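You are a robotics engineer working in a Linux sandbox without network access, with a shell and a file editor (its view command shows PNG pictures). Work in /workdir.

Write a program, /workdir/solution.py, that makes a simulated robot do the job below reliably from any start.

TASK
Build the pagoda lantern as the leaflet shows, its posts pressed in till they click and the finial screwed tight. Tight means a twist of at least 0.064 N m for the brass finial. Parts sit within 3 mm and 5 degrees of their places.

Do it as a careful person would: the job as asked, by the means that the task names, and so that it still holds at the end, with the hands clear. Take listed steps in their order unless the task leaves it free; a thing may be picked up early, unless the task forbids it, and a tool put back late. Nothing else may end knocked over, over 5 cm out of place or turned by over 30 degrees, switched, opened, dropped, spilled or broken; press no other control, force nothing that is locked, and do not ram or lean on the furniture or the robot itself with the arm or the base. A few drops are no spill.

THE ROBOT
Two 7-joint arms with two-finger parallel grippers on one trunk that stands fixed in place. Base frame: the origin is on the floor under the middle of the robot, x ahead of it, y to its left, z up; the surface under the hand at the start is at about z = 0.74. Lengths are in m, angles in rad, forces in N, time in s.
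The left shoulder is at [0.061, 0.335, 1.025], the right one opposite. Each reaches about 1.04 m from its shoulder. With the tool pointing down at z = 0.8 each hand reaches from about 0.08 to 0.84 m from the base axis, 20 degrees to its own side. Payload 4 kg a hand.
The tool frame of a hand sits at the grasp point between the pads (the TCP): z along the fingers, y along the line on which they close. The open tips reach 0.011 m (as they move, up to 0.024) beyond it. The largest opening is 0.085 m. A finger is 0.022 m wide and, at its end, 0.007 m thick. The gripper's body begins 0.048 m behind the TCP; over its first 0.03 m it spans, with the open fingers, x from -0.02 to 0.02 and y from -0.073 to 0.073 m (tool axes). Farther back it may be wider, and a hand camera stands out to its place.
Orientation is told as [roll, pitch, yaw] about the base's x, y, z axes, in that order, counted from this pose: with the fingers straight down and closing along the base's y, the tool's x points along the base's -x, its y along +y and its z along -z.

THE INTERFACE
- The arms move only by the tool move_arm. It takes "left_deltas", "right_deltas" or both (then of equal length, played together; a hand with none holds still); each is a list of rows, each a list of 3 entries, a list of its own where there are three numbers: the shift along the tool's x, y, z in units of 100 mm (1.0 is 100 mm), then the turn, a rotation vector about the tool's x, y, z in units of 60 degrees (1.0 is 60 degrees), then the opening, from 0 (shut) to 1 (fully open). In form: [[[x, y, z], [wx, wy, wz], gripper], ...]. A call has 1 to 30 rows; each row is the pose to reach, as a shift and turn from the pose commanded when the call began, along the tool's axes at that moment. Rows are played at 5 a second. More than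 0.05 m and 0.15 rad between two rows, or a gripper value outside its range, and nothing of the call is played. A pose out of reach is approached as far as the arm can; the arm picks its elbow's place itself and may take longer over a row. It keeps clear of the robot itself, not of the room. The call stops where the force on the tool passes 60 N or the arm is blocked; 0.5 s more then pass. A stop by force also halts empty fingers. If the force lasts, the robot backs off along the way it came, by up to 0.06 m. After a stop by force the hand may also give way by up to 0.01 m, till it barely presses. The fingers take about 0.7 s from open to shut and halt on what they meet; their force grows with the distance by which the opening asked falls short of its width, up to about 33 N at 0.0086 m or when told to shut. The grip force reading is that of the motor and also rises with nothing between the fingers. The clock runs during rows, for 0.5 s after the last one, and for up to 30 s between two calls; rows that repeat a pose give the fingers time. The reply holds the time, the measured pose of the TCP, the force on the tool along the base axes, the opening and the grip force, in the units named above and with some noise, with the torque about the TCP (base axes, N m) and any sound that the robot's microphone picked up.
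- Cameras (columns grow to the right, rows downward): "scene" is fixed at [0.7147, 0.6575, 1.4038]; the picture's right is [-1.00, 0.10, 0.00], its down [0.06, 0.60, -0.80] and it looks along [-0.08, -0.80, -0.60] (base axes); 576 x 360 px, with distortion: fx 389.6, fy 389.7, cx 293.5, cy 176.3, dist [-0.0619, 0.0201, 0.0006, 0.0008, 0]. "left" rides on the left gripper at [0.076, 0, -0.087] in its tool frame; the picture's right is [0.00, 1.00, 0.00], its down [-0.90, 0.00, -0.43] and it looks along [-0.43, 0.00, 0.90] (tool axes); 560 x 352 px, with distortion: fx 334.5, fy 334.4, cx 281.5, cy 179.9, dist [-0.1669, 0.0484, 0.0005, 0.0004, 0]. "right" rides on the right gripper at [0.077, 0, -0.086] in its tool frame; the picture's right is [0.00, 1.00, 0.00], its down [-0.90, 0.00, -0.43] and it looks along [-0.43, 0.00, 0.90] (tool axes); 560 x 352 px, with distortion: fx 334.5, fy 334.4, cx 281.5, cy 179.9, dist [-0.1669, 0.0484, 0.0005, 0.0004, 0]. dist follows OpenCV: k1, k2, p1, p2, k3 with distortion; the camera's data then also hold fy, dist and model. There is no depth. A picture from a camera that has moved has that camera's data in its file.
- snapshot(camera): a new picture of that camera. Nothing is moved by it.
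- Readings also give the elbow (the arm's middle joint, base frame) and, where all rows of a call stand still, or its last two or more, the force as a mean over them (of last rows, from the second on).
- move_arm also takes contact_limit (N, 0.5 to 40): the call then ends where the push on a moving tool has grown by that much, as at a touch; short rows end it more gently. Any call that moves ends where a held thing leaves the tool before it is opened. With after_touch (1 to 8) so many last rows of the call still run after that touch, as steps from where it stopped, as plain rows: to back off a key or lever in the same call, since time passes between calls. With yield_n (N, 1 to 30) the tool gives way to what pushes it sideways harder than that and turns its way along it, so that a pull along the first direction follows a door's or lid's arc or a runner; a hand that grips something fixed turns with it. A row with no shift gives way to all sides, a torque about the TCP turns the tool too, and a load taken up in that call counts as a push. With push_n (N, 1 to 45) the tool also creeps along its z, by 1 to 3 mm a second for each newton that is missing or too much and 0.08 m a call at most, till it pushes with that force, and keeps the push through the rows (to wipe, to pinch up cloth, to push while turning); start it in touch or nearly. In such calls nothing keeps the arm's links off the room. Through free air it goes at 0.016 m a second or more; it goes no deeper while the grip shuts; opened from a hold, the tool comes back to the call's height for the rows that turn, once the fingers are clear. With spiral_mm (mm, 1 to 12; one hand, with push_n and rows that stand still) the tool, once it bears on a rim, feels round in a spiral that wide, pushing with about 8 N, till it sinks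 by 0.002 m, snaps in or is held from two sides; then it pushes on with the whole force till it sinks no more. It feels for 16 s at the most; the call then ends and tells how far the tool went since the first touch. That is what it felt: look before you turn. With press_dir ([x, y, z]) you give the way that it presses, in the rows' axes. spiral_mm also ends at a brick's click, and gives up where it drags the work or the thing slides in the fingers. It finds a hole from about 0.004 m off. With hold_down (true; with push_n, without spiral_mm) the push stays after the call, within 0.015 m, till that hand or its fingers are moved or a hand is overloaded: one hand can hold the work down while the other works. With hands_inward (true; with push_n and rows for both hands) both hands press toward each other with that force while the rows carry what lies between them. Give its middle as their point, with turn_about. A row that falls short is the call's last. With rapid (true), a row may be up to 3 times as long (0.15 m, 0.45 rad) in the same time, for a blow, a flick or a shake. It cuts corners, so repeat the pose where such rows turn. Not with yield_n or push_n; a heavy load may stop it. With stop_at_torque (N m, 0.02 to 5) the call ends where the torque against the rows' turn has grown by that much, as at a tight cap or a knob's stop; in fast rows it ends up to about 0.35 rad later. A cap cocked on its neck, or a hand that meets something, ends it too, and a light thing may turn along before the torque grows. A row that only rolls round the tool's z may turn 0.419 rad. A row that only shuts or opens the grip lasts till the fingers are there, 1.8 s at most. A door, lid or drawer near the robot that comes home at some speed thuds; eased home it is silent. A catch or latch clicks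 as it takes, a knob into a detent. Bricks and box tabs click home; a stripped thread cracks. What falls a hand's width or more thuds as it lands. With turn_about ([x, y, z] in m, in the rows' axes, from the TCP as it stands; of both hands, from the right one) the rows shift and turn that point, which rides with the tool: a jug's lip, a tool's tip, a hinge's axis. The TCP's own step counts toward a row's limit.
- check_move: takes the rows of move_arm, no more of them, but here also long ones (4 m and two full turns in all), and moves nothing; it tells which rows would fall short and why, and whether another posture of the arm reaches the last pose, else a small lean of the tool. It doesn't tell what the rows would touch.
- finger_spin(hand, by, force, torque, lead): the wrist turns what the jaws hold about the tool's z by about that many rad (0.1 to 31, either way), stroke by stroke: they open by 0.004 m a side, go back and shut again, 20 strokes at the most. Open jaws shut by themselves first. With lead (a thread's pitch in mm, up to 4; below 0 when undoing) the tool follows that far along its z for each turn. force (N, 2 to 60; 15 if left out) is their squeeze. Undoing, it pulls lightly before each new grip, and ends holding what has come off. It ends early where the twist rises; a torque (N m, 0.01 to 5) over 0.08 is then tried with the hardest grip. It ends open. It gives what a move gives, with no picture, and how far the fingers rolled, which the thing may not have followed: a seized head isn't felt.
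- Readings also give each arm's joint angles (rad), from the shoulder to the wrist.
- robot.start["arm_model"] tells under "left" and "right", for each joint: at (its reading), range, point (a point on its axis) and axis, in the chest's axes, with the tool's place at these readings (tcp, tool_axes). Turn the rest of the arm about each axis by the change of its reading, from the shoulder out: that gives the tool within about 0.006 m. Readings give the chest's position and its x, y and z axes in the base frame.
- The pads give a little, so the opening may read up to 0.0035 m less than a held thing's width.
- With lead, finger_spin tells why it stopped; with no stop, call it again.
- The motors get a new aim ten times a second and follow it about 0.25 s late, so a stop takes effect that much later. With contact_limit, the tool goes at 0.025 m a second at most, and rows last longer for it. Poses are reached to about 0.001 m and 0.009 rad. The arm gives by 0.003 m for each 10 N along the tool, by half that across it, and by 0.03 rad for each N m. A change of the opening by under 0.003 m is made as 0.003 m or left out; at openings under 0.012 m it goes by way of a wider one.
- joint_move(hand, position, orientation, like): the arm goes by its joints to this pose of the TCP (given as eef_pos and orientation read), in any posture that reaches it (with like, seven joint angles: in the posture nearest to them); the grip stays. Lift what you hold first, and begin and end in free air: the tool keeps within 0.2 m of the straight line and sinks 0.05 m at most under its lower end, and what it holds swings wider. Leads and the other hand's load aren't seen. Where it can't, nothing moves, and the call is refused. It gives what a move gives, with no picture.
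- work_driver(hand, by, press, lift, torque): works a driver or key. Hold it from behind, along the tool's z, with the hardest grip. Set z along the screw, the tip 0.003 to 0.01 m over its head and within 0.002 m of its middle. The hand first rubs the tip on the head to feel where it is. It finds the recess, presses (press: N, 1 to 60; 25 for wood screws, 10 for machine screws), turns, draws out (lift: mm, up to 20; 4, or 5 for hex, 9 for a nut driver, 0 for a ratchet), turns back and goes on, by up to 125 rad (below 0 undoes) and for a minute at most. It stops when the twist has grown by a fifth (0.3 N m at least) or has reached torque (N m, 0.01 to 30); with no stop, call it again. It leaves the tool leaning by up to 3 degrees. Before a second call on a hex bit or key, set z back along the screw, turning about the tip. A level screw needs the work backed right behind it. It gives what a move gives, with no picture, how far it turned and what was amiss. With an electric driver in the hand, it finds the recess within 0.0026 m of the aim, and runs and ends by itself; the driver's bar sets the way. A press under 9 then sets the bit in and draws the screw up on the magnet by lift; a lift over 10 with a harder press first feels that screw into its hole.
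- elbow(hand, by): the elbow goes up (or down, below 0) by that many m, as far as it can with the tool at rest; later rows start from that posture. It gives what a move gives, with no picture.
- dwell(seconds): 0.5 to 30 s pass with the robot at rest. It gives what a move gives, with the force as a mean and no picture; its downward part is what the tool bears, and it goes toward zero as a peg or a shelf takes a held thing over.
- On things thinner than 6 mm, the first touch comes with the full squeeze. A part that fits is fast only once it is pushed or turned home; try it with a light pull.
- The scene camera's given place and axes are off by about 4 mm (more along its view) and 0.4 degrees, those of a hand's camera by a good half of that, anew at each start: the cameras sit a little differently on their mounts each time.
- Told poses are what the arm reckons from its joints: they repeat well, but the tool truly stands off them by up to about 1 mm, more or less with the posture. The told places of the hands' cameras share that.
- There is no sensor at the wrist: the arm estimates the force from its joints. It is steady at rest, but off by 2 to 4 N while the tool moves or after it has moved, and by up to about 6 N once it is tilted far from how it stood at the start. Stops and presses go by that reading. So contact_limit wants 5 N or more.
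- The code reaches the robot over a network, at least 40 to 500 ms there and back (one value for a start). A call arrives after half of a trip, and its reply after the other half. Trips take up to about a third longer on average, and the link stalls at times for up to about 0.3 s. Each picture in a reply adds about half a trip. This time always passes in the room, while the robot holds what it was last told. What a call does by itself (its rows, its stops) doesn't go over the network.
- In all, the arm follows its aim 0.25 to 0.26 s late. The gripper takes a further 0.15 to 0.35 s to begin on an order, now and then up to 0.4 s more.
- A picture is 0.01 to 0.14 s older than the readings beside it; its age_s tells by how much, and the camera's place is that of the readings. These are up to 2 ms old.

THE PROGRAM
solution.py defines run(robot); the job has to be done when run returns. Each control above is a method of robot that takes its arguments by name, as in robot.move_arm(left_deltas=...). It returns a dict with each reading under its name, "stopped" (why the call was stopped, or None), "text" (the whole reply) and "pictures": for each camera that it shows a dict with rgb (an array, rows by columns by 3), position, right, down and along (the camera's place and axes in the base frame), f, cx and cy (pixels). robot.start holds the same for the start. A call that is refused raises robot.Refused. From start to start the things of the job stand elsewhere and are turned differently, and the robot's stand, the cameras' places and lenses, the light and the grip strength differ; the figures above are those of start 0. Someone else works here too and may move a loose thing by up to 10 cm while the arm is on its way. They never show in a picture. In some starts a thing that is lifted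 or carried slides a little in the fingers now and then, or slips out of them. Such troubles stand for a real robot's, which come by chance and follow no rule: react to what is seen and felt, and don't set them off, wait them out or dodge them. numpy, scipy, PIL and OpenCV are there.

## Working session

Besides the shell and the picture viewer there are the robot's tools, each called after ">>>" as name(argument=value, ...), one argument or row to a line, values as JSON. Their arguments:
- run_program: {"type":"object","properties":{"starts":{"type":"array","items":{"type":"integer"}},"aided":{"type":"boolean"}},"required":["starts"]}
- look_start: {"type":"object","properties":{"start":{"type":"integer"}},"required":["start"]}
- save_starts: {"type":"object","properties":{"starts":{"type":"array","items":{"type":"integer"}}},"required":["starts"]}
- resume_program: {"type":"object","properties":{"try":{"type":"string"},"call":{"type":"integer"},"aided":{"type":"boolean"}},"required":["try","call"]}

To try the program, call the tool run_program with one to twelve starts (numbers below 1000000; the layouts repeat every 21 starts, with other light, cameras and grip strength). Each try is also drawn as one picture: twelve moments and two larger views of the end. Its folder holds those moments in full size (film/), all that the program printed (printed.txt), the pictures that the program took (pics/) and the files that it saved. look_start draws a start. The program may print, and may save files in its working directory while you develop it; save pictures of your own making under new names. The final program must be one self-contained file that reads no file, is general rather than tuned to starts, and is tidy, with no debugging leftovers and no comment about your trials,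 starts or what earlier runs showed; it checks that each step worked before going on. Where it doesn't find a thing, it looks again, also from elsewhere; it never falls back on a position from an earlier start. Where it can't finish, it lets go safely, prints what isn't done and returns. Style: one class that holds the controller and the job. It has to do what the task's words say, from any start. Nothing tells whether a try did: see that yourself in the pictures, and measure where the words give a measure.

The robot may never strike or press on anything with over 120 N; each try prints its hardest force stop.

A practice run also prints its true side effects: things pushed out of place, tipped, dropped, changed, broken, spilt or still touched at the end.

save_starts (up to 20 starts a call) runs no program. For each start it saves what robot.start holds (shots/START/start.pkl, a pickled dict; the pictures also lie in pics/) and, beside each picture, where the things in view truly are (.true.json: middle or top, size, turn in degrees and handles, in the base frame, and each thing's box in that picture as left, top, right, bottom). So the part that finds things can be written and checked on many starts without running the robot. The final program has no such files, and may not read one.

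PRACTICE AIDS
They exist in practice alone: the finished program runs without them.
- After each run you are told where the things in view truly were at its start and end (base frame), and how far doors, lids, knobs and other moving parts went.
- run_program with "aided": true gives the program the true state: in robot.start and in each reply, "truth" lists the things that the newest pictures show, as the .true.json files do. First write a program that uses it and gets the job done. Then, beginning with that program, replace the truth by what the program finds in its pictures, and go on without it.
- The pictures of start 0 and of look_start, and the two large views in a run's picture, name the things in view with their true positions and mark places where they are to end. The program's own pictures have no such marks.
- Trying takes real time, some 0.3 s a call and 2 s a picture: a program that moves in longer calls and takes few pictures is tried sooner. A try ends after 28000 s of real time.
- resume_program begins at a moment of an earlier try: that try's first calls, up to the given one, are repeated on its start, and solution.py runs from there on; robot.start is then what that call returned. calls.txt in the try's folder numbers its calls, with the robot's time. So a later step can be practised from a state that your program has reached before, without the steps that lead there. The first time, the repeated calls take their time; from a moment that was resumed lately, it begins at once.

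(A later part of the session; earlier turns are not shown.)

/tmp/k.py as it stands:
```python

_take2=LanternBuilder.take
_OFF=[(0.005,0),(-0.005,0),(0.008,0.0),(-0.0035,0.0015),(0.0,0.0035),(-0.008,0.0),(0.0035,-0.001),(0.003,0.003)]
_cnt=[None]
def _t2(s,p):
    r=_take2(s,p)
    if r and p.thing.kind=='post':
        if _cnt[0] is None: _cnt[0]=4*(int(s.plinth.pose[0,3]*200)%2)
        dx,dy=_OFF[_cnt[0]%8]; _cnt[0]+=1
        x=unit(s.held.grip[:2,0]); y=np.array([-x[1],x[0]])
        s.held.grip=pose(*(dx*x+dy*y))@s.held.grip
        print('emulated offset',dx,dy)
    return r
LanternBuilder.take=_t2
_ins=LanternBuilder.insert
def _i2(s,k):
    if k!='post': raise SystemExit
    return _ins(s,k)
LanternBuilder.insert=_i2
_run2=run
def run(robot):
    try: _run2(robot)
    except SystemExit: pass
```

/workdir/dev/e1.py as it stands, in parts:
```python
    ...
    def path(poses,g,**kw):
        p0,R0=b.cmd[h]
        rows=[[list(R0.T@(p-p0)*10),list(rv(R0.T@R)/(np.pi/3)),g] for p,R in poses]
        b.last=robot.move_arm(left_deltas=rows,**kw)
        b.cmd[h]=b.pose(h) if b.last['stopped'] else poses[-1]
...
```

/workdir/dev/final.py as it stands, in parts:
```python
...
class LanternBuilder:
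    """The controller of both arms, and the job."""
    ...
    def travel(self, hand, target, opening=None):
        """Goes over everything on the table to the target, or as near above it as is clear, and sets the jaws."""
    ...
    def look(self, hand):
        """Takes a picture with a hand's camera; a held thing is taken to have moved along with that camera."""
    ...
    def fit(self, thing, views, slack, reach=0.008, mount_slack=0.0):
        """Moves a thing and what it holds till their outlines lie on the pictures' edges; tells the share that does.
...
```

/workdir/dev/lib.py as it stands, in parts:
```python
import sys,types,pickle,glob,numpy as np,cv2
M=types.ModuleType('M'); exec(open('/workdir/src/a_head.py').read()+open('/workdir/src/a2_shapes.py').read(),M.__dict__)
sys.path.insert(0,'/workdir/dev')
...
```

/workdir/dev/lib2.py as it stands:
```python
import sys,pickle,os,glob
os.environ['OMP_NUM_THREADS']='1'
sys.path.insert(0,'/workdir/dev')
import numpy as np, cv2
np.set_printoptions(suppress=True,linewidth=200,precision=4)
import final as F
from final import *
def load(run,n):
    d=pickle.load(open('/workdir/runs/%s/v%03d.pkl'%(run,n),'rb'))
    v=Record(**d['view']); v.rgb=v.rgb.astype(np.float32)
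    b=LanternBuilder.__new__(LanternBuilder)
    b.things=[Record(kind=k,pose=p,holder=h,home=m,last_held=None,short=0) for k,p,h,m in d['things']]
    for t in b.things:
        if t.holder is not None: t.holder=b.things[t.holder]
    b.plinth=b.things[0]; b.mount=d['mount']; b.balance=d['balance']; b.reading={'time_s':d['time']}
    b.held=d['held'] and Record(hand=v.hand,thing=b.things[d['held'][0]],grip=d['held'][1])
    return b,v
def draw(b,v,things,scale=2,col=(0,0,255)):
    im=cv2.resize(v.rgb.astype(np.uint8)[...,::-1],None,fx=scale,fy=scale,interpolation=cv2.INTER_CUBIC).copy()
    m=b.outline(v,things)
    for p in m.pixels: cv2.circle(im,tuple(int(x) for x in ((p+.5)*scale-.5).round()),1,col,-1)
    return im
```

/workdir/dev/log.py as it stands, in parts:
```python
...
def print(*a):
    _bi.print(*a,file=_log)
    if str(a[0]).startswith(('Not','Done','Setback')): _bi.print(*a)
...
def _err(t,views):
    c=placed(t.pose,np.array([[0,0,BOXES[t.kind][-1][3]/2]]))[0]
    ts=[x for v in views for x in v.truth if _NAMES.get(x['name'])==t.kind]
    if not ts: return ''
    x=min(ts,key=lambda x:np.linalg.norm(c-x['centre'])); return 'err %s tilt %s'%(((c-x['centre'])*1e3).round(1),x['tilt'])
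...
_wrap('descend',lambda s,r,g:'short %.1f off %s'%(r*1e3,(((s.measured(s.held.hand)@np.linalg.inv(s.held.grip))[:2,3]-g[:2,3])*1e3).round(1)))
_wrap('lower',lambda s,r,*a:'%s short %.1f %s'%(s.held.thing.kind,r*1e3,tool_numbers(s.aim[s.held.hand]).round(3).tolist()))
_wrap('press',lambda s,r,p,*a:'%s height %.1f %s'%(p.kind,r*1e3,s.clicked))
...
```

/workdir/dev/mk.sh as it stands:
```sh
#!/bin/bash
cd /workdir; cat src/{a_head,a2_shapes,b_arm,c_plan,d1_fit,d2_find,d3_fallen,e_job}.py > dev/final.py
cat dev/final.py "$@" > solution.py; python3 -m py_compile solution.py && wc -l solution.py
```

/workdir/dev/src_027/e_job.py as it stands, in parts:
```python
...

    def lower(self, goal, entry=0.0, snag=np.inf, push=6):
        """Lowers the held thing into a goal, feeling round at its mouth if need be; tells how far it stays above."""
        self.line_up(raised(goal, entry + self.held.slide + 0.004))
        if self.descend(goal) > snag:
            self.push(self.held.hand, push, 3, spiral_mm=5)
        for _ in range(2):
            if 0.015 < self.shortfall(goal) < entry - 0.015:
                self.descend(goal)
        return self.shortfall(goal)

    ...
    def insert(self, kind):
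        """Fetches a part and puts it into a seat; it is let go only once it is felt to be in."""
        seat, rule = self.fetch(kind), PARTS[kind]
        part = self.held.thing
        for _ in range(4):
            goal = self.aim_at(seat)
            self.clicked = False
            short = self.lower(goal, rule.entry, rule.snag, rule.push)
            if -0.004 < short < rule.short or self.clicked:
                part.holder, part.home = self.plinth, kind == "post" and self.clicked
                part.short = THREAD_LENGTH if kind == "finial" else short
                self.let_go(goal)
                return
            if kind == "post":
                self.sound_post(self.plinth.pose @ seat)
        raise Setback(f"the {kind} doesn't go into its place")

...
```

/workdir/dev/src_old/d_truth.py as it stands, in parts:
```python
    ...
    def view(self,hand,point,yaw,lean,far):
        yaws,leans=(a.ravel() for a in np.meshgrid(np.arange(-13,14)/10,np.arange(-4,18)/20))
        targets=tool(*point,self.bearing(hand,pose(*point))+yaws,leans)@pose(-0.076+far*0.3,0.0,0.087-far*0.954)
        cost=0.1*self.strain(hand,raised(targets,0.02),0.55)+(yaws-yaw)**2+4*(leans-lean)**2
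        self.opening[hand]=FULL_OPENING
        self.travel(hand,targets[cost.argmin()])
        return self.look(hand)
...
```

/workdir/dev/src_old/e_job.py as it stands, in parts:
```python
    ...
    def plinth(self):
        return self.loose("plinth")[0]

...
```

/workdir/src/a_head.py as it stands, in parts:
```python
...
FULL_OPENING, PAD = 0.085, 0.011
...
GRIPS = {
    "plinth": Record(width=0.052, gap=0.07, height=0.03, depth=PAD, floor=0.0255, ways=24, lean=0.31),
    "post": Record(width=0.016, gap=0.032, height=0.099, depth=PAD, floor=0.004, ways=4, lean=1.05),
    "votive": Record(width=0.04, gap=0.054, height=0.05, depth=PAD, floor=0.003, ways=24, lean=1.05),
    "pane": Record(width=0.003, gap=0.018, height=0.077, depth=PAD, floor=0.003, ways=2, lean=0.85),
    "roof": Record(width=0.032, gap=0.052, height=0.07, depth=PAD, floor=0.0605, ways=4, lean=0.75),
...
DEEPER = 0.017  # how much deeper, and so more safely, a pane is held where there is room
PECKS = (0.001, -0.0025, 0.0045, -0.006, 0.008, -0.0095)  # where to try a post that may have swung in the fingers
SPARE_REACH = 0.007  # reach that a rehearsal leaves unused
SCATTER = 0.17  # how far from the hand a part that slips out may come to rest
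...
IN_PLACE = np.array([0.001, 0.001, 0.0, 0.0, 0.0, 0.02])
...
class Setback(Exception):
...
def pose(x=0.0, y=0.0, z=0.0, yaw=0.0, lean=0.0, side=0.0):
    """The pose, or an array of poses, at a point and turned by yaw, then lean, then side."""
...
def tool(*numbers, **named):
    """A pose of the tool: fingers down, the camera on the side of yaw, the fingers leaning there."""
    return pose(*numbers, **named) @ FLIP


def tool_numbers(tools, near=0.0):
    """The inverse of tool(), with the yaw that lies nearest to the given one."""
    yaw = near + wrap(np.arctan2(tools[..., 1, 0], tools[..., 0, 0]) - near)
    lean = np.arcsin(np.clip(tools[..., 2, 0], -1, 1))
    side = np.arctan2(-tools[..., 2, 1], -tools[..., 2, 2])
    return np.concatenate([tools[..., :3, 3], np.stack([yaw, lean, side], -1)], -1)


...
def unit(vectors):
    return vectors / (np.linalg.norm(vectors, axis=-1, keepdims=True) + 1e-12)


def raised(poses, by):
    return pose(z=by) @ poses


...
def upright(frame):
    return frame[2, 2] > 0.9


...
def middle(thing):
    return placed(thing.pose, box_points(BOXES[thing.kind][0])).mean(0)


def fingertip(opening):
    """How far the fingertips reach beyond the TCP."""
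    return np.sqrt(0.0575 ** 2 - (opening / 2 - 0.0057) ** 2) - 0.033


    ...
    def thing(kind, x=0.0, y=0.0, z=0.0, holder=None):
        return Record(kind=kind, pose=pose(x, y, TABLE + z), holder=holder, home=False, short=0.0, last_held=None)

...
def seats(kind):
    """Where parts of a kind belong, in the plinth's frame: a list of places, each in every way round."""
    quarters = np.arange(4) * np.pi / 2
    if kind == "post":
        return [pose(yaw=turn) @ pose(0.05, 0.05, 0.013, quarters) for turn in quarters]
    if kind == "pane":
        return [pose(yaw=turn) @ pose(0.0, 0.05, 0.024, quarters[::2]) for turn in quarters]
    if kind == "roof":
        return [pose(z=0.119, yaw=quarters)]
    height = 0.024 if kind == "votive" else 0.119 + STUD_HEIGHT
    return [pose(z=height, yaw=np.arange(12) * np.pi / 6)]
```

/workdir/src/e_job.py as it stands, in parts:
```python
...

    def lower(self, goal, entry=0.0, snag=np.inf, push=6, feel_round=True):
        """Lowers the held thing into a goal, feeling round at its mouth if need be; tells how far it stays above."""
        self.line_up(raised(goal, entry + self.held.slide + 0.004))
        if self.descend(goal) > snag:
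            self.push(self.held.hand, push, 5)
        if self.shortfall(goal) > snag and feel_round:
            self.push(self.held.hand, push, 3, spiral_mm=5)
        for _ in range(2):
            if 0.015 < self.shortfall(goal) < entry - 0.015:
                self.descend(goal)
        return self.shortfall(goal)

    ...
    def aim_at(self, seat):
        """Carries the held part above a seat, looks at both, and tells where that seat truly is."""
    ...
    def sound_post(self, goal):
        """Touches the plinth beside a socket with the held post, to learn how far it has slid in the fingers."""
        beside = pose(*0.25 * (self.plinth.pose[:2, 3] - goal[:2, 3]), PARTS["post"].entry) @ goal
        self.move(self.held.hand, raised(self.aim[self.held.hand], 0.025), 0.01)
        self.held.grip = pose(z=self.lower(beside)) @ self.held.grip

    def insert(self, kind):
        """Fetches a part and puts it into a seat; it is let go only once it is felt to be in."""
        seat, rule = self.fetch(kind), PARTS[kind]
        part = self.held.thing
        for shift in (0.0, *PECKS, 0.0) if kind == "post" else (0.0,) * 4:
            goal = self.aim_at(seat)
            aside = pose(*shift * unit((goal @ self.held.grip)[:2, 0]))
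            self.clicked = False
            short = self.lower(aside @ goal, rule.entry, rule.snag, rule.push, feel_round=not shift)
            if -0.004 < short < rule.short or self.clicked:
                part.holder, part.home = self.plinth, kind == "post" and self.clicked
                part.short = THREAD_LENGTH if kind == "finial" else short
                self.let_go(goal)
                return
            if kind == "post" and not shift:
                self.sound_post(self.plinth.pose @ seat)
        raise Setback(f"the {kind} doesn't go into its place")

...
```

>>> run_program(
  starts=[69,70,74,76],
  aided=true,
)

```text
start 69: the program ran to its end; ended at 198 s after 69 calls; force stops 0; side effects: lant post0 is still touched; picture: runs/028_start69/film.png
truly, at the start (base frame, m): lantern plinth middle [0.632, 0.126, 0.756], turned -93.0 degrees; fretwork pane middle [0.589, 0.402, 0.793], turned 1.0 degrees; fretwork pane middle [0.59, 0.352, 0.793], turned 1.0 degrees; fretwork pane middle [0.591, 0.302, 0.793], turned 1.0 degrees; fretwork pane middle [0.592, 0.252, 0.793], turned 1.0 degrees; pink votive middle [0.779, 0.292, 0.77], turned -7.0 degrees; pagoda roof middle [0.775, -0.102, 0.784], turned -86.0 degrees; grooved post middle [0.573, -0.097, 0.808], turned -103.0 degrees; grooved post middle [0.559, -0.156, 0.808], turned -103.0 degrees; grooved post middle [0.618, -0.169, 0.808], turned -103.0 degrees; grooved post middle [0.632, -0.111, 0.808], turned -103.0 degrees; brass finial middle [0.515, 0.197, 0.754], turned 123.0 degrees; pane block middle [0.591, 0.327, 0.753], turned -89.0 degrees; post block middle [0.596, -0.133, 0.751], turned -103.0 degrees; drip pan middle [0.61, -0.288, 0.765], turned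 -90.0 degrees; drip pan middle [0.61, -0.375, 0.765], turned -90.0 degrees
truly, at the end (base frame, m): lantern plinth middle [0.632, 0.127, 0.756], turned -93.0 degrees; fretwork pane middle [0.589, 0.402, 0.793], turned 1.0 degrees; fretwork pane middle [0.59, 0.352, 0.793], turned 1.0 degrees; fretwork pane middle [0.591, 0.302, 0.793], turned 1.0 degrees; fretwork pane middle [0.592, 0.252, 0.793], turned 1.0 degrees; pink votive middle [0.779, 0.292, 0.77], turned -7.0 degrees; pagoda roof middle [0.775, -0.102, 0.784], turned -86.0 degrees; grooved post middle [0.58, 0.08, 0.811], turned -93.0 degrees; grooved post middle [0.559, -0.156, 0.808], turned -103.0 degrees; grooved post middle [0.618, -0.169, 0.808], turned -103.0 degrees; grooved post middle [0.631, -0.111, 0.808], turned -103.0 degrees; brass finial middle [0.754, 0.385, 0.76], turned 113.0 degrees; post block middle [0.595, -0.133, 0.751], turned -103.0 degrees; pane block middle [0.591, 0.327, 0.753], turned -89.0 degrees; drip pan middle [0.61, -0.462, 0.765], turned -90.0 degrees; drip pan middle [0.61, -0.375, 0.765], turned -90.0 degrees
CRASH  self.lower(aside @ goal, rule.entry, rule.snag, rule.push, feel_round=not shift)
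  File "solution.py", line 1424, in g
    _S.b=self; r=f(self,*a,**k); s=show(self,r,*a,**k)
                                   ~~~~^^^^^^^^^^^^^^^
TypeError: <lambda>() got an unexpected keyword argument 'feel_round'

start 70: the program ran to its end; ended at 179 s after 67 calls; force stops 0; side effects: lant post0 is still touched; picture: runs/028_start70/film.png
truly, at the start (base frame, m): lantern plinth middle [0.676, 0.069, 0.756], turned -84.0 degrees; fretwork pane middle [0.613, 0.348, 0.793], turned -8.0 degrees; fretwork pane middle [0.606, 0.298, 0.793], turned -8.0 degrees; fretwork pane middle [0.599, 0.249, 0.793], turned -8.0 degrees; fretwork pane middle [0.592, 0.199, 0.793], turned -8.0 degrees; pink votive middle [0.717, 0.296, 0.77], turned 146.0 degrees; pagoda roof middle [0.743, -0.141, 0.784], turned -78.0 degrees; grooved post middle [0.538, -0.167, 0.808], turned -87.0 degrees; grooved post middle [0.541, -0.227, 0.808], turned -87.0 degrees; grooved post middle [0.601, -0.224, 0.808], turned -87.0 degrees; grooved post middle [0.598, -0.164, 0.808], turned -87.0 degrees; brass finial middle [0.79, 0.242, 0.754], turned -110.0 degrees; pane block middle [0.603, 0.274, 0.753], turned -98.0 degrees; post block middle [0.569, -0.196, 0.751], turned -87.0 degrees; drip pan middle [0.61, -0.338, 0.765], turned -90.0 degrees; drip pan middle [0.61, -0.425, 0.765], turned -90.0 degrees
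truly, at the end (base frame, m): lantern plinth middle [0.676, 0.069, 0.756], turned -84.0 degrees; fretwork pane middle [0.613, 0.348, 0.793], turned -8.0 degrees; fretwork pane middle [0.606, 0.298, 0.793], turned -8.0 degrees; fretwork pane middle [0.599, 0.249, 0.793], turned -8.0 degrees; fretwork pane middle [0.592, 0.199, 0.793], turned -8.0 degrees; pink votive middle [0.717, 0.296, 0.77], turned 146.0 degrees; pagoda roof middle [0.743, -0.141, 0.784], turned -78.0 degrees; grooved post middle [0.732, 0.025, 0.822], turned 8.0 degrees; grooved post middle [0.541, -0.227, 0.808], turned -88.0 degrees; grooved post middle [0.601, -0.224, 0.808], turned -88.0 degrees; grooved post middle [0.598, -0.164, 0.808], turned -88.0 degrees; brass finial middle [0.546, -0.005, 0.754], turned 138.0 degrees; drip pan middle [0.61, -0.425, 0.765], turned -90.0 degrees; drip pan middle [0.61, -0.512, 0.765], turned -90.0 degrees; lantern leaflet middle [1.029, -0.006, 0.873], turned -102.0 degrees; post block middle [0.57, -0.195, 0.751], turned -88.0 degrees
CRASH  self.lower(aside @ goal, rule.entry, rule.snag, rule.push, feel_round=not shift)
  File "solution.py", line 1424, in g
    _S.b=self; r=f(self,*a,**k); s=show(self,r,*a,**k)
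                                   ~~~~^^^^^^^^^^^^^^^
TypeError: <lambda>() got an unexpected keyword argument 'feel_round'

start 74: the program ran to its end; ended at 161 s after 55 calls; force stops 0; side effects: lant post0 is still touched; picture: runs/028_start74/film.png
truly, at the start (base frame, m): lantern plinth middle [0.642, 0.024, 0.756], turned -91.0 degrees; fretwork pane middle [0.636, 0.293, 0.793], turned 7.0 degrees; fretwork pane middle [0.642, 0.244, 0.793], turned 7.0 degrees; fretwork pane middle [0.648, 0.194, 0.793], turned 7.0 degrees; fretwork pane middle [0.654, 0.144, 0.793], turned 7.0 degrees; pink votive middle [0.837, 0.073, 0.77], turned 19.0 degrees; pagoda roof middle [0.815, -0.126, 0.784], turned -93.0 degrees; grooved post middle [0.587, -0.186, 0.808], turned -89.0 degrees; grooved post middle [0.588, -0.246, 0.808], turned -89.0 degrees; grooved post middle [0.648, -0.245, 0.808], turned -89.0 degrees; grooved post middle [0.647, -0.185, 0.808], turned -89.0 degrees; brass finial middle [0.764, 0.174, 0.754], turned -116.0 degrees; post block middle [0.618, -0.215, 0.751], turned -89.0 degrees; drip pan middle [0.66, -0.388, 0.765], turned -90.0 degrees; pane block middle [0.645, 0.219, 0.753], turned -83.0 degrees; drip pan middle [0.66, -0.475, 0.765], turned -90.0 degrees
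truly, at the end (base frame, m): lantern plinth middle [0.642, 0.025, 0.756], turned -91.0 degrees; fretwork pane middle [0.636, 0.293, 0.793], turned 7.0 degrees; fretwork pane middle [0.642, 0.244, 0.793], turned 7.0 degrees; fretwork pane middle [0.648, 0.194, 0.793], turned 7.0 degrees; fretwork pane middle [0.654, 0.144, 0.793], turned 7.0 degrees; pink votive middle [0.837, 0.073, 0.77], turned 19.0 degrees; pagoda roof middle [0.815, -0.126, 0.784], turned -93.0 degrees; grooved post middle [0.693, 0.076, 0.812], turned -2.0 degrees; grooved post middle [0.588, -0.245, 0.808], turned -89.0 degrees; grooved post middle [0.648, -0.245, 0.808], turned -89.0 degrees; grooved post middle [0.647, -0.185, 0.808], turned -89.0 degrees; brass finial middle [0.764, 0.174, 0.754], turned -116.0 degrees; pane block middle [0.645, 0.219, 0.753], turned -83.0 degrees; drip pan middle [0.66, -0.475, 0.765], turned -90.0 degrees; drip pan middle [0.66, -0.388, 0.765], turned -90.0 degrees; post block middle [0.618, -0.215, 0.751], turned -89.0 degrees
CRASH  self.lower(aside @ goal, rule.entry, rule.snag, rule.push, feel_round=not shift)
  File "solution.py", line 1424, in g
    _S.b=self; r=f(self,*a,**k); s=show(self,r,*a,**k)
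                                   ~~~~^^^^^^^^^^^^^^^
TypeError: <lambda>() got an unexpected keyword argument 'feel_round'

start 76: the program ran to its end; ended at 185 s after 68 calls; force stops 0; side effects: lant post2 is still touched; picture: runs/028_start76/film.png
truly, at the start (base frame, m): lantern plinth middle [0.595, -0.106, 0.756], turned -92.0 degrees; fretwork pane middle [0.6, 0.169, 0.793], turned -4.0 degrees; fretwork pane middle [0.597, 0.119, 0.793], turned -4.0 degrees; fretwork pane middle [0.593, 0.07, 0.793], turned -4.0 degrees; fretwork pane middle [0.59, 0.02, 0.793], turned -4.0 degrees; pink votive middle [0.814, 0.135, 0.77], turned -135.0 degrees; pagoda roof middle [0.773, -0.263, 0.784], turned -90.0 degrees; grooved post middle [0.564, -0.321, 0.808], turned -85.0 degrees; grooved post middle [0.569, -0.381, 0.808], turned -85.0 degrees; grooved post middle [0.629, -0.376, 0.808], turned -85.0 degrees; grooved post middle [0.623, -0.316, 0.808], turned -85.0 degrees; brass finial middle [0.713, -0.042, 0.754], turned -106.0 degrees; post block middle [0.596, -0.348, 0.751], turned -85.0 degrees; pane block middle [0.595, 0.095, 0.753], turned -94.0 degrees; drip pan middle [0.61, -0.488, 0.765], turned -90.0 degrees; drip pan middle [0.61, -0.575, 0.765], turned -90.0 degrees
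truly, at the end (base frame, m): lantern plinth middle [0.595, -0.105, 0.756], turned -92.0 degrees; fretwork pane middle [0.6, 0.169, 0.793], turned -4.0 degrees; fretwork pane middle [0.597, 0.119, 0.793], turned -4.0 degrees; fretwork pane middle [0.593, 0.07, 0.793], turned -4.0 degrees; fretwork pane middle [0.59, 0.02, 0.793], turned -4.0 degrees; pink votive middle [0.814, 0.135, 0.77], turned -135.0 degrees; pagoda roof middle [0.773, -0.263, 0.784], turned -90.0 degrees; grooved post middle [0.564, -0.321, 0.808], turned -85.0 degrees; grooved post middle [0.569, -0.381, 0.808], turned -85.0 degrees; grooved post middle [0.547, -0.053, 0.811], turned -92.0 degrees; grooved post middle [0.623, -0.316, 0.808], turned -85.0 degrees; brass finial middle [0.704, 0.211, 0.76], turned 99.0 degrees; pane block middle [0.595, 0.095, 0.753], turned -94.0 degrees; post block middle [0.596, -0.348, 0.751], turned -85.0 degrees
CRASH  self.lower(aside @ goal, rule.entry, rule.snag, rule.push, feel_round=not shift)
  File "solution.py", line 1424, in g
    _S.b=self; r=f(self,*a,**k); s=show(self,r,*a,**k)
                                   ~~~~^^^^^^^^^^^^^^^
TypeError: <lambda>() got an unexpected keyword argument 'feel_round'
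```

```bash
cd /workdir; sed -i "s/_wrap('lower',lambda s,r,\*a:/_wrap('lower',lambda s,r,*a,**k:/" dev/log.py; grep -n "_wrap('lower'" dev/log.py | cut -c1-60; dev/mk.sh dev/log.py /tmp/k.py
```

```text
57:_wrap('lower',lambda s,r,*a,**k:'%s short %.1f %s'%(s.hel
1504 solution.py
```

>>> run_program(
  starts=[69,70,74],
  aided=true,
)

```text
start 69: the program ran to its end; ended at 650 s after 262 calls; force stops 0; side effects: lant post1 on the floor; picture: runs/029_start69/film.png
truly, at the start (base frame, m): lantern plinth middle [0.632, 0.126, 0.756], turned -93.0 degrees; fretwork pane middle [0.589, 0.402, 0.793], turned 1.0 degrees; fretwork pane middle [0.59, 0.352, 0.793], turned 1.0 degrees; fretwork pane middle [0.591, 0.302, 0.793], turned 1.0 degrees; fretwork pane middle [0.592, 0.252, 0.793], turned 1.0 degrees; pink votive middle [0.779, 0.292, 0.77], turned -7.0 degrees; pagoda roof middle [0.775, -0.102, 0.784], turned -86.0 degrees; grooved post middle [0.573, -0.097, 0.808], turned -103.0 degrees; grooved post middle [0.559, -0.156, 0.808], turned -103.0 degrees; grooved post middle [0.618, -0.169, 0.808], turned -103.0 degrees; grooved post middle [0.632, -0.111, 0.808], turned -103.0 degrees; brass finial middle [0.515, 0.197, 0.754], turned 123.0 degrees; pane block middle [0.591, 0.327, 0.753], turned -89.0 degrees; post block middle [0.596, -0.133, 0.751], turned -103.0 degrees; drip pan middle [0.61, -0.288, 0.765], turned -90.0 degrees; drip pan middle [0.61, -0.375, 0.765], turned -90.0 degrees
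truly, at the end (base frame, m): lantern plinth middle [0.632, 0.127, 0.756], turned -93.0 degrees; fretwork pane middle [0.589, 0.402, 0.793], turned 1.0 degrees; fretwork pane middle [0.59, 0.352, 0.793], turned 1.0 degrees; fretwork pane middle [0.591, 0.302, 0.793], turned 1.0 degrees; fretwork pane middle [0.592, 0.252, 0.793], turned 1.0 degrees; pink votive middle [0.779, 0.292, 0.77], turned -7.0 degrees; pagoda roof middle [0.775, -0.102, 0.784], turned -86.0 degrees; grooved post middle [0.58, 0.08, 0.811], turned -94.0 degrees; grooved post middle [0.297, 0.227, 0.008], turned -101.0 degrees; grooved post middle [0.617, -0.169, 0.808], turned -103.0 degrees; grooved post middle [0.631, -0.111, 0.808], turned -103.0 degrees; brass finial middle [0.751, 0.386, 0.76], turned 113.0 degrees; drip pan middle [0.61, -0.462, 0.765], turned -90.0 degrees; drip pan middle [0.61, -0.375, 0.765], turned -90.0 degrees; pane block middle [0.591, 0.327, 0.753], turned -89.0 degrees; drip pan middle [0.688, -0.419, 0.765], turned -90.0 degrees
Setback: the post is not in its place
Setback: the post is not to be seen
Setback: the post is not to be seen
Setback: the post is not to be seen
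Setback: the post is no longer where it was
Setback: the post is no longer where it was
Setback: the post is no longer where it was
Not done: roof, votive, finial, post, post, post, pane, pane, pane, pane

start 70: the program ran to its end; ended at 1414 s after 646 calls; force stops 0; side effects: none; picture: runs/029_start70/film.png
truly, at the start (base frame, m): lantern plinth middle [0.676, 0.069, 0.756], turned -84.0 degrees; fretwork pane middle [0.613, 0.348, 0.793], turned -8.0 degrees; fretwork pane middle [0.606, 0.298, 0.793], turned -8.0 degrees; fretwork pane middle [0.599, 0.249, 0.793], turned -8.0 degrees; fretwork pane middle [0.592, 0.199, 0.793], turned -8.0 degrees; pink votive middle [0.717, 0.296, 0.77], turned 146.0 degrees; pagoda roof middle [0.743, -0.141, 0.784], turned -78.0 degrees; grooved post middle [0.538, -0.167, 0.808], turned -87.0 degrees; grooved post middle [0.541, -0.227, 0.808], turned -87.0 degrees; grooved post middle [0.601, -0.224, 0.808], turned -87.0 degrees; grooved post middle [0.598, -0.164, 0.808], turned -87.0 degrees; brass finial middle [0.79, 0.242, 0.754], turned -110.0 degrees; pane block middle [0.603, 0.274, 0.753], turned -98.0 degrees; post block middle [0.569, -0.196, 0.751], turned -87.0 degrees; drip pan middle [0.61, -0.338, 0.765], turned -90.0 degrees; drip pan middle [0.61, -0.425, 0.765], turned -90.0 degrees
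truly, at the end (base frame, m): lantern plinth middle [0.774, 0.082, 0.756], turned -85.0 degrees; fretwork pane middle [0.613, 0.348, 0.793], turned -8.0 degrees; fretwork pane middle [0.606, 0.298, 0.793], turned -8.0 degrees; fretwork pane middle [0.599, 0.249, 0.793], turned -8.0 degrees; fretwork pane middle [0.592, 0.199, 0.793], turned -8.0 degrees; pink votive middle [0.717, 0.296, 0.77], turned 146.0 degrees; pagoda roof middle [0.743, -0.141, 0.784], turned -78.0 degrees; grooved post middle [0.828, 0.036, 0.811], turned -175.0 degrees; grooved post middle [0.82, 0.136, 0.811], turned 4.0 degrees; grooved post middle [0.6, -0.224, 0.808], turned -88.0 degrees; grooved post middle [0.761, 0.031, 0.772], turned -172.0 degrees; brass finial middle [0.806, 0.255, 0.754], turned 6.0 degrees; drip pan middle [0.61, -0.425, 0.765], turned -90.0 degrees; drip pan middle [0.61, -0.512, 0.765], turned -90.0 degrees; drip pan middle [0.61, -0.338, 0.765], turned -90.0 degrees; drip pan middle [0.688, -0.469, 0.765], turned -90.0 degrees
Setback: the finial slipped out of the fingers
Setback: the post is not in its place
Setback: the plinth is no longer where it was
Setback: the post slipped out of the fingers
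Setback: the post doesn't go into its place
Setback: the post is not in its place
Setback: the post is not to be seen
Setback: the post is not to be seen
Setback: the post is not to be seen
Setback: the post is not to be seen
Setback: the post is not to be seen
Setback: the post is not to be seen
Not done: roof, votive, finial, post, post, pane, pane, pane, pane

start 74: the program ran to its end; ended at 760 s after 340 calls; force stops 0; side effects: none; picture: runs/029_start74/film.png
truly, at the start (base frame, m): lantern plinth middle [0.642, 0.024, 0.756], turned -91.0 degrees; fretwork pane middle [0.636, 0.293, 0.793], turned 7.0 degrees; fretwork pane middle [0.642, 0.244, 0.793], turned 7.0 degrees; fretwork pane middle [0.648, 0.194, 0.793], turned 7.0 degrees; fretwork pane middle [0.654, 0.144, 0.793], turned 7.0 degrees; pink votive middle [0.837, 0.073, 0.77], turned 19.0 degrees; pagoda roof middle [0.815, -0.126, 0.784], turned -93.0 degrees; grooved post middle [0.587, -0.186, 0.808], turned -89.0 degrees; grooved post middle [0.588, -0.246, 0.808], turned -89.0 degrees; grooved post middle [0.648, -0.245, 0.808], turned -89.0 degrees; grooved post middle [0.647, -0.185, 0.808], turned -89.0 degrees; brass finial middle [0.764, 0.174, 0.754], turned -116.0 degrees; post block middle [0.618, -0.215, 0.751], turned -89.0 degrees; drip pan middle [0.66, -0.388, 0.765], turned -90.0 degrees; pane block middle [0.645, 0.219, 0.753], turned -83.0 degrees; drip pan middle [0.66, -0.475, 0.765], turned -90.0 degrees
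truly, at the end (base frame, m): lantern plinth middle [0.642, 0.024, 0.756], turned -91.0 degrees; fretwork pane middle [0.636, 0.293, 0.793], turned 7.0 degrees; fretwork pane middle [0.642, 0.244, 0.793], turned 7.0 degrees; fretwork pane middle [0.648, 0.194, 0.793], turned 7.0 degrees; fretwork pane middle [0.654, 0.144, 0.793], turned 7.0 degrees; pink votive middle [0.837, 0.073, 0.77], turned 19.0 degrees; pagoda roof middle [0.815, -0.126, 0.784], turned -93.0 degrees; grooved post middle [0.692, 0.074, 0.811], turned -1.0 degrees; grooved post middle [0.591, -0.025, 0.811], turned -91.0 degrees; grooved post middle [0.592, 0.075, 0.811], turned -90.0 degrees; grooved post middle [0.691, -0.026, 0.811], turned -1.0 degrees; brass finial middle [0.764, 0.174, 0.754], turned -116.0 degrees; post block middle [0.616, -0.214, 0.751], turned -89.0 degrees; pane block middle [0.645, 0.219, 0.753], turned -83.0 degrees; drip pan middle [0.66, -0.388, 0.765], turned -90.0 degrees; plain brass cup middle [0.835, -0.355, 0.771], turned -90.0 degrees
Setback: the post doesn't go into its place
Setback: the left hand was stopped on its way
```

```bash
cd /workdir; for r in runs/029_*; do echo $r; grep "emul\|descend\|first touch\|lower post\|Setback\|press post" $r/log.txt | sed 's/call move_arm//; s/the .* tool went since the first touch//' | cut -c1-48 | tr -s ' ' | awk '/emul/{printf "\n"} {printf "%s | ",$0}' | sed 's/ off \[[^|]*//g; s/[0-9.]* descend short/d/g; s/[0-9.]* lower post short \([^ ]*\) [^|]*/=\1/g'; echo; done
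```

```text
runs/029_start69
 d 0.3| 
emulated offset 0.005 0 |  d 10.3|  189.6 [': [-0.0066, 0.0022, -0.0144]', 'heard: |  =-4.1| 
emulated offset -0.005 0 |  d 11.5|  230.7 [': [-0.0036, -0.0045, -0.0021]'] |  =9.1|  d -2.0|  =-2.0|  d 10.7|  =10.3|  d 10.8|  =10.5|  d 9.9|  =9.9|  d 10.4|  =10.2|  d 9.9|  =9.5|  d -2.0|  =-2.0| Setback: the post is not in its place | Setback: the post is not to be seen | Setback: the post is not to be seen | Setback: the post is not to be seen | Setback: the post is no longer where it was | Setback: the post is no longer where it was | Setback: the post is no longer where it was | 
runs/029_start70
Setback: the finial slipped out of the fingers | 
emulated offset 0.0 0.0035 |  d 11.7|  241.2 [': [0.0026, -0.0056, -0.0026]'] |  =8.8|  d -1.7|  =-1.7|  d 10.7|  =10.7|  d 10.4|  =10.3|  d 9.6|  =9.3|  d 9.6|  =9.1|  d 8.9|  =8.0|  d 7.6|  =7.0|  d 6.3|  324.6 [': [-0.0016, 0.0035, -0.0062]'] |  =-0.9| Setback: the post is not in its place | 
emulated offset -0.008 0.0 |  d 7.5|  =7.5| 
emulated offset 0.0035 -0.001 | Setback: the plinth is no longer where it was |  d 4.9|  =4.9| 
emulated offset 0.003 0.003 | Setback: the post slipped out of the fingers | 
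emulated offset 0.005 0 |  d 9.8|  666.8 [': [-0.0046, 0.0055, -0.0114]', 'stoppe |  =-2.1|  681.1 press post height -0.5 True | 
emulated offset -0.005 0 |  d 16.8|  721.5 [': [0.0005, -0.006, -0.0022]'] |  =14.3|  d 3.5|  =3.5|  d 10.7|  =10.5|  d 10.9|  =10.3|  d 10.3|  =9.6|  d 9.4|  =8.6|  d 9.0|  =8.5|  d 7.0|  =5.9|  d 5.4|  808.0 [': [0.0007, 0.0056, -0.0092]'] |  =-5.1|  d -6.9|  =-6.9| Setback: the post doesn't go into its place |  d 1.6|  =1.6| 
emulated offset 0.008 0.0 |  d 12.0|  948.1 [': [0.0051, 0.0012, -0.0017]'] |  =9.9|  d -0.8|  =-0.8|  d 11.3|  =10.9|  d 10.1|  =0.7| 1001.7 press post height -0.5 True | 
emulated offset -0.0035 0.0015 | d 17.8| 1039.5 [': [0.0001, -0.005, -0.0022]'] | =15.4| d 4.7| =4.7| d 11.4| =11.3| d 11.5| =11.3| d 10.8| =10.5| d 10.3| =10.3| d 9.9| =9.4| d -6.1| =-6.1| d 8.7| 1111.8 [': [-0.0008, 0.0001, -0.0116]', 'stoppe | =-3.5| Setback: the post is not in its place | Setback: the post is not to be seen | Setback: the post is not to be seen | Setback: the post is not to be seen | Setback: the post is not to be seen | Setback: the post is not to be seen | Setback: the post is not to be seen | 
runs/029_start74

emulated offset 0.005 0 |  d 12.0|  164.9 [': [-0.0044, 0.0047, -0.0127]', 'stoppe |  =-0.6|  180.4 press post height -0.0 True | 
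emulated offset -0.005 0 |  d 10.9|  230.9 [': [-0.005, 0.0017, -0.0017]'] |  =9.1|  d -1.6|  =-1.6|  d 11.0|  =11.0|  d 10.7|  =10.7|  d 8.3|  =-0.5|  288.1 press post height -0.1 True | 
emulated offset 0.008 0.0 |  d 10.8|  331.5 [': [-0.0055, 0.0034, -0.0018]'] |  =8.7|  d -2.1|  =-2.1|  d 10.6|  =10.6|  d 10.4|  =10.3|  d 10.4|  =10.4|  d 10.1|  =10.3|  d 10.5|  =10.5|  d 10.0|  =9.9|  d 10.2|  420.7 [': [-0.0022, -0.0051, -0.0018]'] |  =8.3|  d -2.7|  =-2.7| Setback: the post doesn't go into its place |  d 12.0|  455.0 [': [-0.0051, 0.0027, -0.0004]'] |  =11.5| 
emulated offset -0.0035 0.0015 |  d 11.1|  578.1 [': [0.0048, -0.0025, -0.0018]'] |  =9.2|  d -2.0|  =-2.0|  d 11.0|  =10.8|  d 11.2|  =11.2|  d 11.0|  =11.0|  d 11.6|  =11.5|  d 10.7|  =10.7|  d 11.1|  =10.9|  d 9.4|  =0.1| Setback: the left hand was stopped on its way |  704.2 press post height 0.3 True | 
emulated offset 0.0 0.0035 |  d 10.9|  744.8 [': [-0.0018, -0.0081, -0.0126]', 'stopp |  =-1.7|  760.3 press post height -0.0 True | 
```

```bash
cd /workdir; cat > /tmp/t3.py <<'E'
import sys; sys.path.insert(0,'/workdir/dev')
from lib2 import *
for run in sys.argv[1:]:
  print(run)
  for f in sorted(glob.glob('/workdir/runs/%s/v*.pkl'%run)):
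    n=int(f[-7:-4]); b,v=load(run,n)
    if b.held and b.held.thing.kind=='post':
        t=b.held.thing
        c=middle(t); ts=[x for x in v.truth if x['name']=='grooved post']
        x=min(ts,key=lambda x:np.linalg.norm(c-x['centre'])); ax=unit(v.tool[:2,0]); e=(x['centre']-c)*1e3
        print(n,'%.0f'%b.reading['time_s'],'true-est along %.1f across %.1f z %.1f'%(e[:2]@ax,e[:2]@[-ax[1],ax[0]],e[2]),'tilt',x['tilt'],'lean %.2f'%tool_numbers(v.tool)[4])
E
python3 /tmp/t3.py 029_start69 029_start74 029_start70
```

```text
029_start69
20 165 true-est along -0.7 across -0.5 z 0.7 tilt 0 lean 0.20
21 169 true-est along 4.1 across -0.4 z 0.9 tilt 0 lean 0.20
23 203 true-est along -1.2 across -0.0 z 0.1 tilt 0 lean 0.20
24 208 true-est along -5.3 across 0.4 z -0.9 tilt 0 lean 0.19
25 239 true-est along -6.0 across 0.2 z -0.3 tilt 1 lean 0.19
26 250 true-est along -6.9 across -0.3 z 0.3 tilt 3 lean 0.19
27 259 true-est along -7.8 across 0.5 z 0.3 tilt 5 lean 0.19
28 267 true-est along -8.8 across -0.2 z 0.6 tilt 6 lean 0.19
29 277 true-est along -9.6 across -0.5 z 1.0 tilt 7 lean 0.18
30 285 true-est along -10.0 across -0.3 z 2.0 tilt 9 lean 0.19
029_start74
18 137 true-est along -1.4 across -0.4 z -0.9 tilt 0 lean 0.30
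19 142 true-est along 3.9 across 1.6 z -1.7 tilt 0 lean 0.30
21 199 true-est along 0.0 across 0.5 z 0.5 tilt 0 lean 0.19
22 205 true-est along -5.0 across -0.7 z -0.2 tilt 0 lean 0.19
23 240 true-est along -4.8 across 0.0 z -0.4 tilt 1 lean 0.19
24 248 true-est along -4.0 across -0.6 z 0.6 tilt 1 lean 0.19
25 258 true-est along -4.7 across -0.8 z 0.6 tilt 0 lean 0.19
27 304 true-est along 0.5 across -0.5 z 0.6 tilt 0 lean 0.20
28 308 true-est along 9.0 across -0.7 z 1.1 tilt 1 lean 0.20
29 340 true-est along 10.1 across -0.4 z 0.1 tilt 2 lean 0.20
30 350 true-est along 8.7 across -1.1 z 0.1 tilt 1 lean 0.20
31 360 true-est along 8.4 across -0.0 z 1.1 tilt 0 lean 0.20
32 371 true-est along 8.4 across -0.5 z 0.9 tilt 0 lean 0.20
33 378 true-est along 8.5 across -0.6 z 0.5 tilt 0 lean 0.20
34 388 true-est along 7.9 across -1.0 z 0.6 tilt 1 lean 0.20
35 395 true-est along 7.5 across -0.1 z 0.7 tilt 2 lean 0.20
49 550 true-est along 1.0 across 0.8 z -1.4 tilt 90 lean 0.97
50 556 true-est along -4.5 across 1.9 z 0.3 tilt 1 lean -0.59
51 584 true-est along -3.5 across 1.8 z 0.1 tilt 2 lean -0.59
52 591 true-est along -2.8 across 1.2 z -0.2 tilt 2 lean -0.59
53 598 true-est along -2.6 across 1.4 z 0.2 tilt 2 lean -0.59
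54 605 true-est along -3.0 across 1.1 z -0.6 tilt 2 lean -0.59
55 612 true-est along -2.7 across 1.8 z -0.3 tilt 2 lean -0.59
56 619 true-est along -2.2 across 1.7 z 0.6 tilt 2 lean -0.59
57 629 true-est along -2.9 across 1.3 z -0.2 tilt 3 lean -0.59
67 723 true-est along -0.2 across -0.9 z 0.6 tilt 0 lean 0.10
68 727 true-est along 0.4 across 2.9 z 0.7 tilt 0 lean 0.10
029_start70
32 215 true-est along -0.1 across 0.9 z -0.0 tilt 0 lean 0.30
33 219 true-est along 1.0 across 4.1 z 0.2 tilt 0 lean 0.30
34 249 true-est along -1.8 across 4.8 z 0.1 tilt 6 lean 0.30
35 256 true-est along -2.0 across 4.8 z 1.2 tilt 7 lean 0.30
36 264 true-est along -2.9 across 5.2 z 1.0 tilt 8 lean 0.30
37 273 true-est along -4.3 across 4.9 z 1.4 tilt 10 lean 0.30
38 282 true-est along -5.1 across 4.4 z 1.9 tilt 12 lean 0.29
39 290 true-est along -6.7 across 4.7 z 2.6 tilt 15 lean 0.29
40 299 true-est along -8.3 across 4.1 z 3.1 tilt 17 lean 0.29
54 451 true-est along 0.7 across 1.0 z 0.2 tilt 90 lean 0.42
56 473 true-est along 0.8 across -0.2 z -0.0 tilt 90 lean -0.57
57 481 true-est along 4.0 across -0.1 z 0.5 tilt 0 lean 1.01
67 566 true-est along -0.1 across 0.9 z 0.3 tilt 90 lean -0.57
77 645 true-est along -1.5 across 0.2 z 0.2 tilt 90 lean -0.57
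78 650 true-est along 6.8 across 0.6 z 1.5 tilt 3 lean 1.00
80 694 true-est along 0.3 across 0.8 z 0.5 tilt 0 lean 0.40
81 700 true-est along -4.5 across 1.1 z -5.8 tilt 0 lean 0.40
82 729 true-est along -6.0 across 1.3 z 0.6 tilt 4 lean 0.40
83 739 true-est along -7.4 across 1.8 z 0.7 tilt 7 lean 0.39
84 748 true-est along -8.2 across 1.4 z 1.1 tilt 8 lean 0.40
85 755 true-est along -9.5 across 1.4 z 1.2 tilt 10 lean 0.39
86 763 true-est along -11.3 across 1.4 z 1.8 tilt 13 lean 0.39
87 773 true-est along -12.0 across 1.3 z 2.5 tilt 15 lean 0.39
88 783 true-est along -14.3 across 1.3 z 3.5 tilt 19 lean 0.39
102 915 true-est along -0.6 across -0.8 z -0.0 tilt 90 lean -0.57
103 923 true-est along 9.3 across -0.5 z -1.4 tilt 1 lean 1.00
104 957 true-est along 7.4 across 0.7 z 0.1 tilt 3 lean 1.00
105 966 true-est along 7.0 across 0.1 z 0.2 tilt 5 lean 0.98
107 1014 true-est along -0.6 across 1.5 z -0.5 tilt 0 lean 0.30
108 1018 true-est along -2.9 across 2.4 z -7.2 tilt 0 lean 0.29
109 1048 true-est along -3.5 across 3.0 z -0.0 tilt 3 lean 0.29
110 1058 true-est along -5.1 across 3.1 z -0.5 tilt 4 lean 0.29
111 1068 true-est along -5.6 across 2.5 z 0.0 tilt 5 lean 0.30
112 1075 true-est along -6.5 across 2.7 z 1.0 tilt 7 lean 0.30
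113 1085 true-est along -7.6 across 2.1 z 1.2 tilt 8 lean 0.30
114 1092 true-est along -9.2 across 3.1 z 1.1 tilt 11 lean 0.29
115 1101 true-est along -9.5 across 2.9 z 1.6 tilt 11 lean 0.30
```

```bash
cd /workdir; python3 - <<'E'
p='src/a_head.py'; s=open(p).read()
def rep(a,b):
    global s
    assert s.count(a)==1,a
    s=s.replace(a,b)
rep('''PECKS = (0.001, -0.0025, 0.0045, -0.006, 0.008, -0.0095)  # where to try a post that may have swung in the fingers
''','')
open(p,'w').write(s)
p='src/e_job.py'; s=open(p).read()
rep(", push=6, feel_round=True):",", push=6):")
rep(" > snag and feel_round:"," > snag:")
rep('''        for shift in (0.0, *PECKS, 0.0) if kind == "post" else (0.0,) * 4:
            goal = self.aim_at(seat)
            aside = pose(*shift * unit((goal @ self.held.grip)[:2, 0]))
            self.clicked = False
            short = self.lower(aside @ goal, rule.entry, rule.snag, rule.push, feel_round=not shift)
''','''        for _ in range(4):
            goal = self.aim_at(seat)
            self.clicked = False
            short = self.lower(goal, rule.entry, rule.snag, rule.push)
''')
rep('''            if kind == "post" and not shift:
                self.sound_post(self.plinth.pose @ seat)
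''','''            if kind == "post":
                self.sound_post(self.plinth.pose @ seat)
                self.travel(self.held.hand, raised(self.held.origin, 0.02) @ self.held.grip)
                self.gauge_swing(self.look(self.held.hand))
''')
rep('''    def insert(self, kind):
''','''    def gauge_swing(self, view):
        """Measures in a picture how far the held post has swung about the line on which the fingers close."""
        post, fits = self.held.thing, []
        pads = view.tool @ pose(z=fingertip(GRIPS["post"].width) - PAD)
        for post.pose in pads @ pose(lean=np.arange(-12, 13) / 60) @ np.linalg.inv(pads) @ post.pose:
            fits.append((self.fit(post, [view], IN_PLACE, 0.002), post.pose))
        post.pose = max(fits, key=lambda fit: fit[0])[1]
        self.held.grip = np.linalg.inv(post.pose) @ view.tool

    def insert(self, kind):
''')
open(p,'w').write(s)
E
dev/mk.sh dev/log.py /tmp/k.py
cat > dev/t_swing.py <<'E'
from lib2 import *
rng=np.random.default_rng(0); out=[]
for run in sorted(glob.glob('/workdir/runs/027_*'))[:8]:
    run=os.path.basename(run); prev=None
    for f in sorted(glob.glob('/workdir/runs/%s/v*.pkl'%run)):
        n=int(f[-7:-4]); b,v=load(run,n)
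        if not b.held: prev=None; continue
        t=b.held.thing
        if prev is None and t.kind=='post' and upright(t.pose):
            p0=t.pose; pads=v.tool@pose(z=fingertip(0.016)-PAD); sw=rng.uniform(-0.12,0.12); sh=rng.normal(size=3)*[0.0015,0.0007,0.0005]
            t.pose=pads@pose(*sh,lean=sw)@np.linalg.inv(pads)@p0
            e0=(t.pose[:3,3]-p0[:3,3])*1e3
            b.gauge_swing(v); e=(t.pose[:3,3]-p0[:3,3])*1e3
            print(run,n,e0.round(1),e.round(1),'tilt %.1f'%np.degrees(np.arccos(min(1,t.pose[2,2]))))
        prev=t.kind
E
time python3 dev/t_swing.py
```

```text
1513 solution.py
027_start67 27 [-0.5  3.4 -0.1] [-0.5 11.5  0.3] tilt 5.2
027_start67 30 [-1.   6.6 -0.1] [-0.3  1.1 -0.2] tilt 0.4
027_start67 33 [-2.8  0.4 -0.7] [ 0.5 -0.5 -0.8] tilt 0.3
027_start67 43 [-8.9  0.7  0.5] [ 0.2 -0.3  0.2] tilt 0.2
027_start67 46 [-0.5  8.7 -0.3] [-0.3  0.5 -0.7] tilt 0.4
027_start68 18 [13.  -1.8  1.1] [-0.3  0.3  0.2] tilt 0.3
027_start68 21 [-2.6  1.   0.5] [-0.7  0.4  0.5] tilt 0.6
027_start68 24 [-3.9  1.4  0.3] [ 1.  -0.3  0.2] tilt 0.3
027_start68 27 [ 9.3 -1.7  0.4] [-0.   0.1 -0.1] tilt 0.3
027_start69 20 [ 0.2 -0.6 -0.8] [-0.  -0.2 -0.8] tilt 0.2
027_start69 23 [ 0.4 -1.1  0.1] [-0.2  0.   0.1] tilt 0.2
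027_start69 26 [ 2.  -1.5 -1. ] [ 0.1 -0.4 -1. ] tilt 0.6
027_start69 29 [11.1 -2.8  1.6] [0.4 0.  1. ] tilt 0.1
027_start70 20 [0.6 8.  0.5] [-0.5  0.7  0.2] tilt 0.4
027_start70 23 [ 0.9 -2.   0.6] [-0.5  0.2  0.6] tilt 0.2
027_start70 26 [ 0.5 -1.2 -0.1] [ 0.1  0.1 -0.1] tilt 0.4
027_start70 29 [ 4.5 -0.9 -0.6] [-0.6  0.4 -0.7] tilt 0.1
027_start71 23 [ 0.3 -0.1 -1.6] [-0.4  0.4 -1.5] tilt 0.1
027_start71 26 [ 0.1 -1.3  0.4] [ 0.6 -0.3  0.4] tilt 0.3
027_start71 29 [-9.   1.   0.1] [ 0.6  0.  -0.4] tilt 0.5
027_start71 32 [-1.6  0.5  0.4] [-1.6 -0.5  0.4] tilt 0.8
027_start72 18 [-1.6  3.6 -0.3] [ 0.6 -0.1 -0.4] tilt 0.1
027_start72 21 [-7.1 -2.2  0.2] [-0.2 -0.2 -0. ] tilt 0.2
027_start72 24 [-11.7  -4.1  -0.1] [-0.7 -0.4 -0.8] tilt 1.0
027_start72 27 [-9.9 -2.4  1.1] [-0.1 -0.6  0.5] tilt 0.6
027_start73 20 [-5.9 -0.4  1.2] [-0.3  0.3  1. ] tilt 0.3
027_start73 23 [-0.5  0.5 -0.7] [ 0.6  0.  -0.7] tilt 0.7
027_start73 26 [-2.1  0.2  0. ] [-1.   0.4  0. ] tilt 1.4
027_start73 29 [-5.8 -1.   0.6] [-0.5 -0.4  0.5] tilt 1.8
027_start74 18 [-0.7  6.9  0.1] [-0.7  0.  -0.1] tilt 0.3
027_start74 21 [-10.   -0.2   1.5] [0.9 0.4 1.1] tilt 0.4
027_start74 24 [-10.2   0.8  -0. ] [-1.3  0.3 -0.5] tilt 0.5
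027_start74 27 [-2.8  0.7 -0.4] [-1.4  0.1 -0.4] tilt 0.8
real	1m35.246s
user	1m34.493s
sys	0m0.352s
```

```bash
cd /workdir; python3 - <<'E'
p='src/e_job.py'; s=open(p).read()
a='''        for post.pose in pads @ pose(lean=np.arange(-12, 13) / 60) @ np.linalg.inv(pads) @ post.pose:
'''
b='''        for swung in pads @ pose(lean=np.arange(-12, 13) / 60) @ np.linalg.inv(pads) @ post.pose:
            post.pose = swung
'''
assert a in s; open(p,'w').write(s.replace(a,b))
E
cat >> /tmp/k.py <<'E'
_fit3=LanternBuilder.gauge_swing
def _gs(s,v):
    f=LanternBuilder.fit; LanternBuilder.fit=_fit; t=s.held.thing; p=t.pose; e=_err(t,[v])
    _fit3(s,v); LanternBuilder.fit=f
    print('swing foot',((t.pose[:3,3]-p[:3,3])*1e3).round(1),'tilt %.1f'%np.degrees(np.arccos(min(1,t.pose[2,2]))),e,'->',_err(t,[v]))
LanternBuilder.gauge_swing=_gs
E
dev/mk.sh dev/log.py /tmp/k.py
cat > dev/posts.sh <<'E'
for r in "$@"; do echo $r; grep "emul\|descend\|first touch\|lower post\|Setback\|press post\|swing" $r/log.txt | sed 's/call move_arm//; s/the .* tool went since the first touch//; s/ off \[.*//; s/^ *[0-9.]* *//; s/descend short/d/; s/lower post short \([^ ]*\) .*/=\1/; s/, .stopped.*//' | tr -s ' ' | awk '/emul/{printf "\n"} {printf "%s | ",$0}'; echo; done
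E
```

```text
1520 solution.py
```

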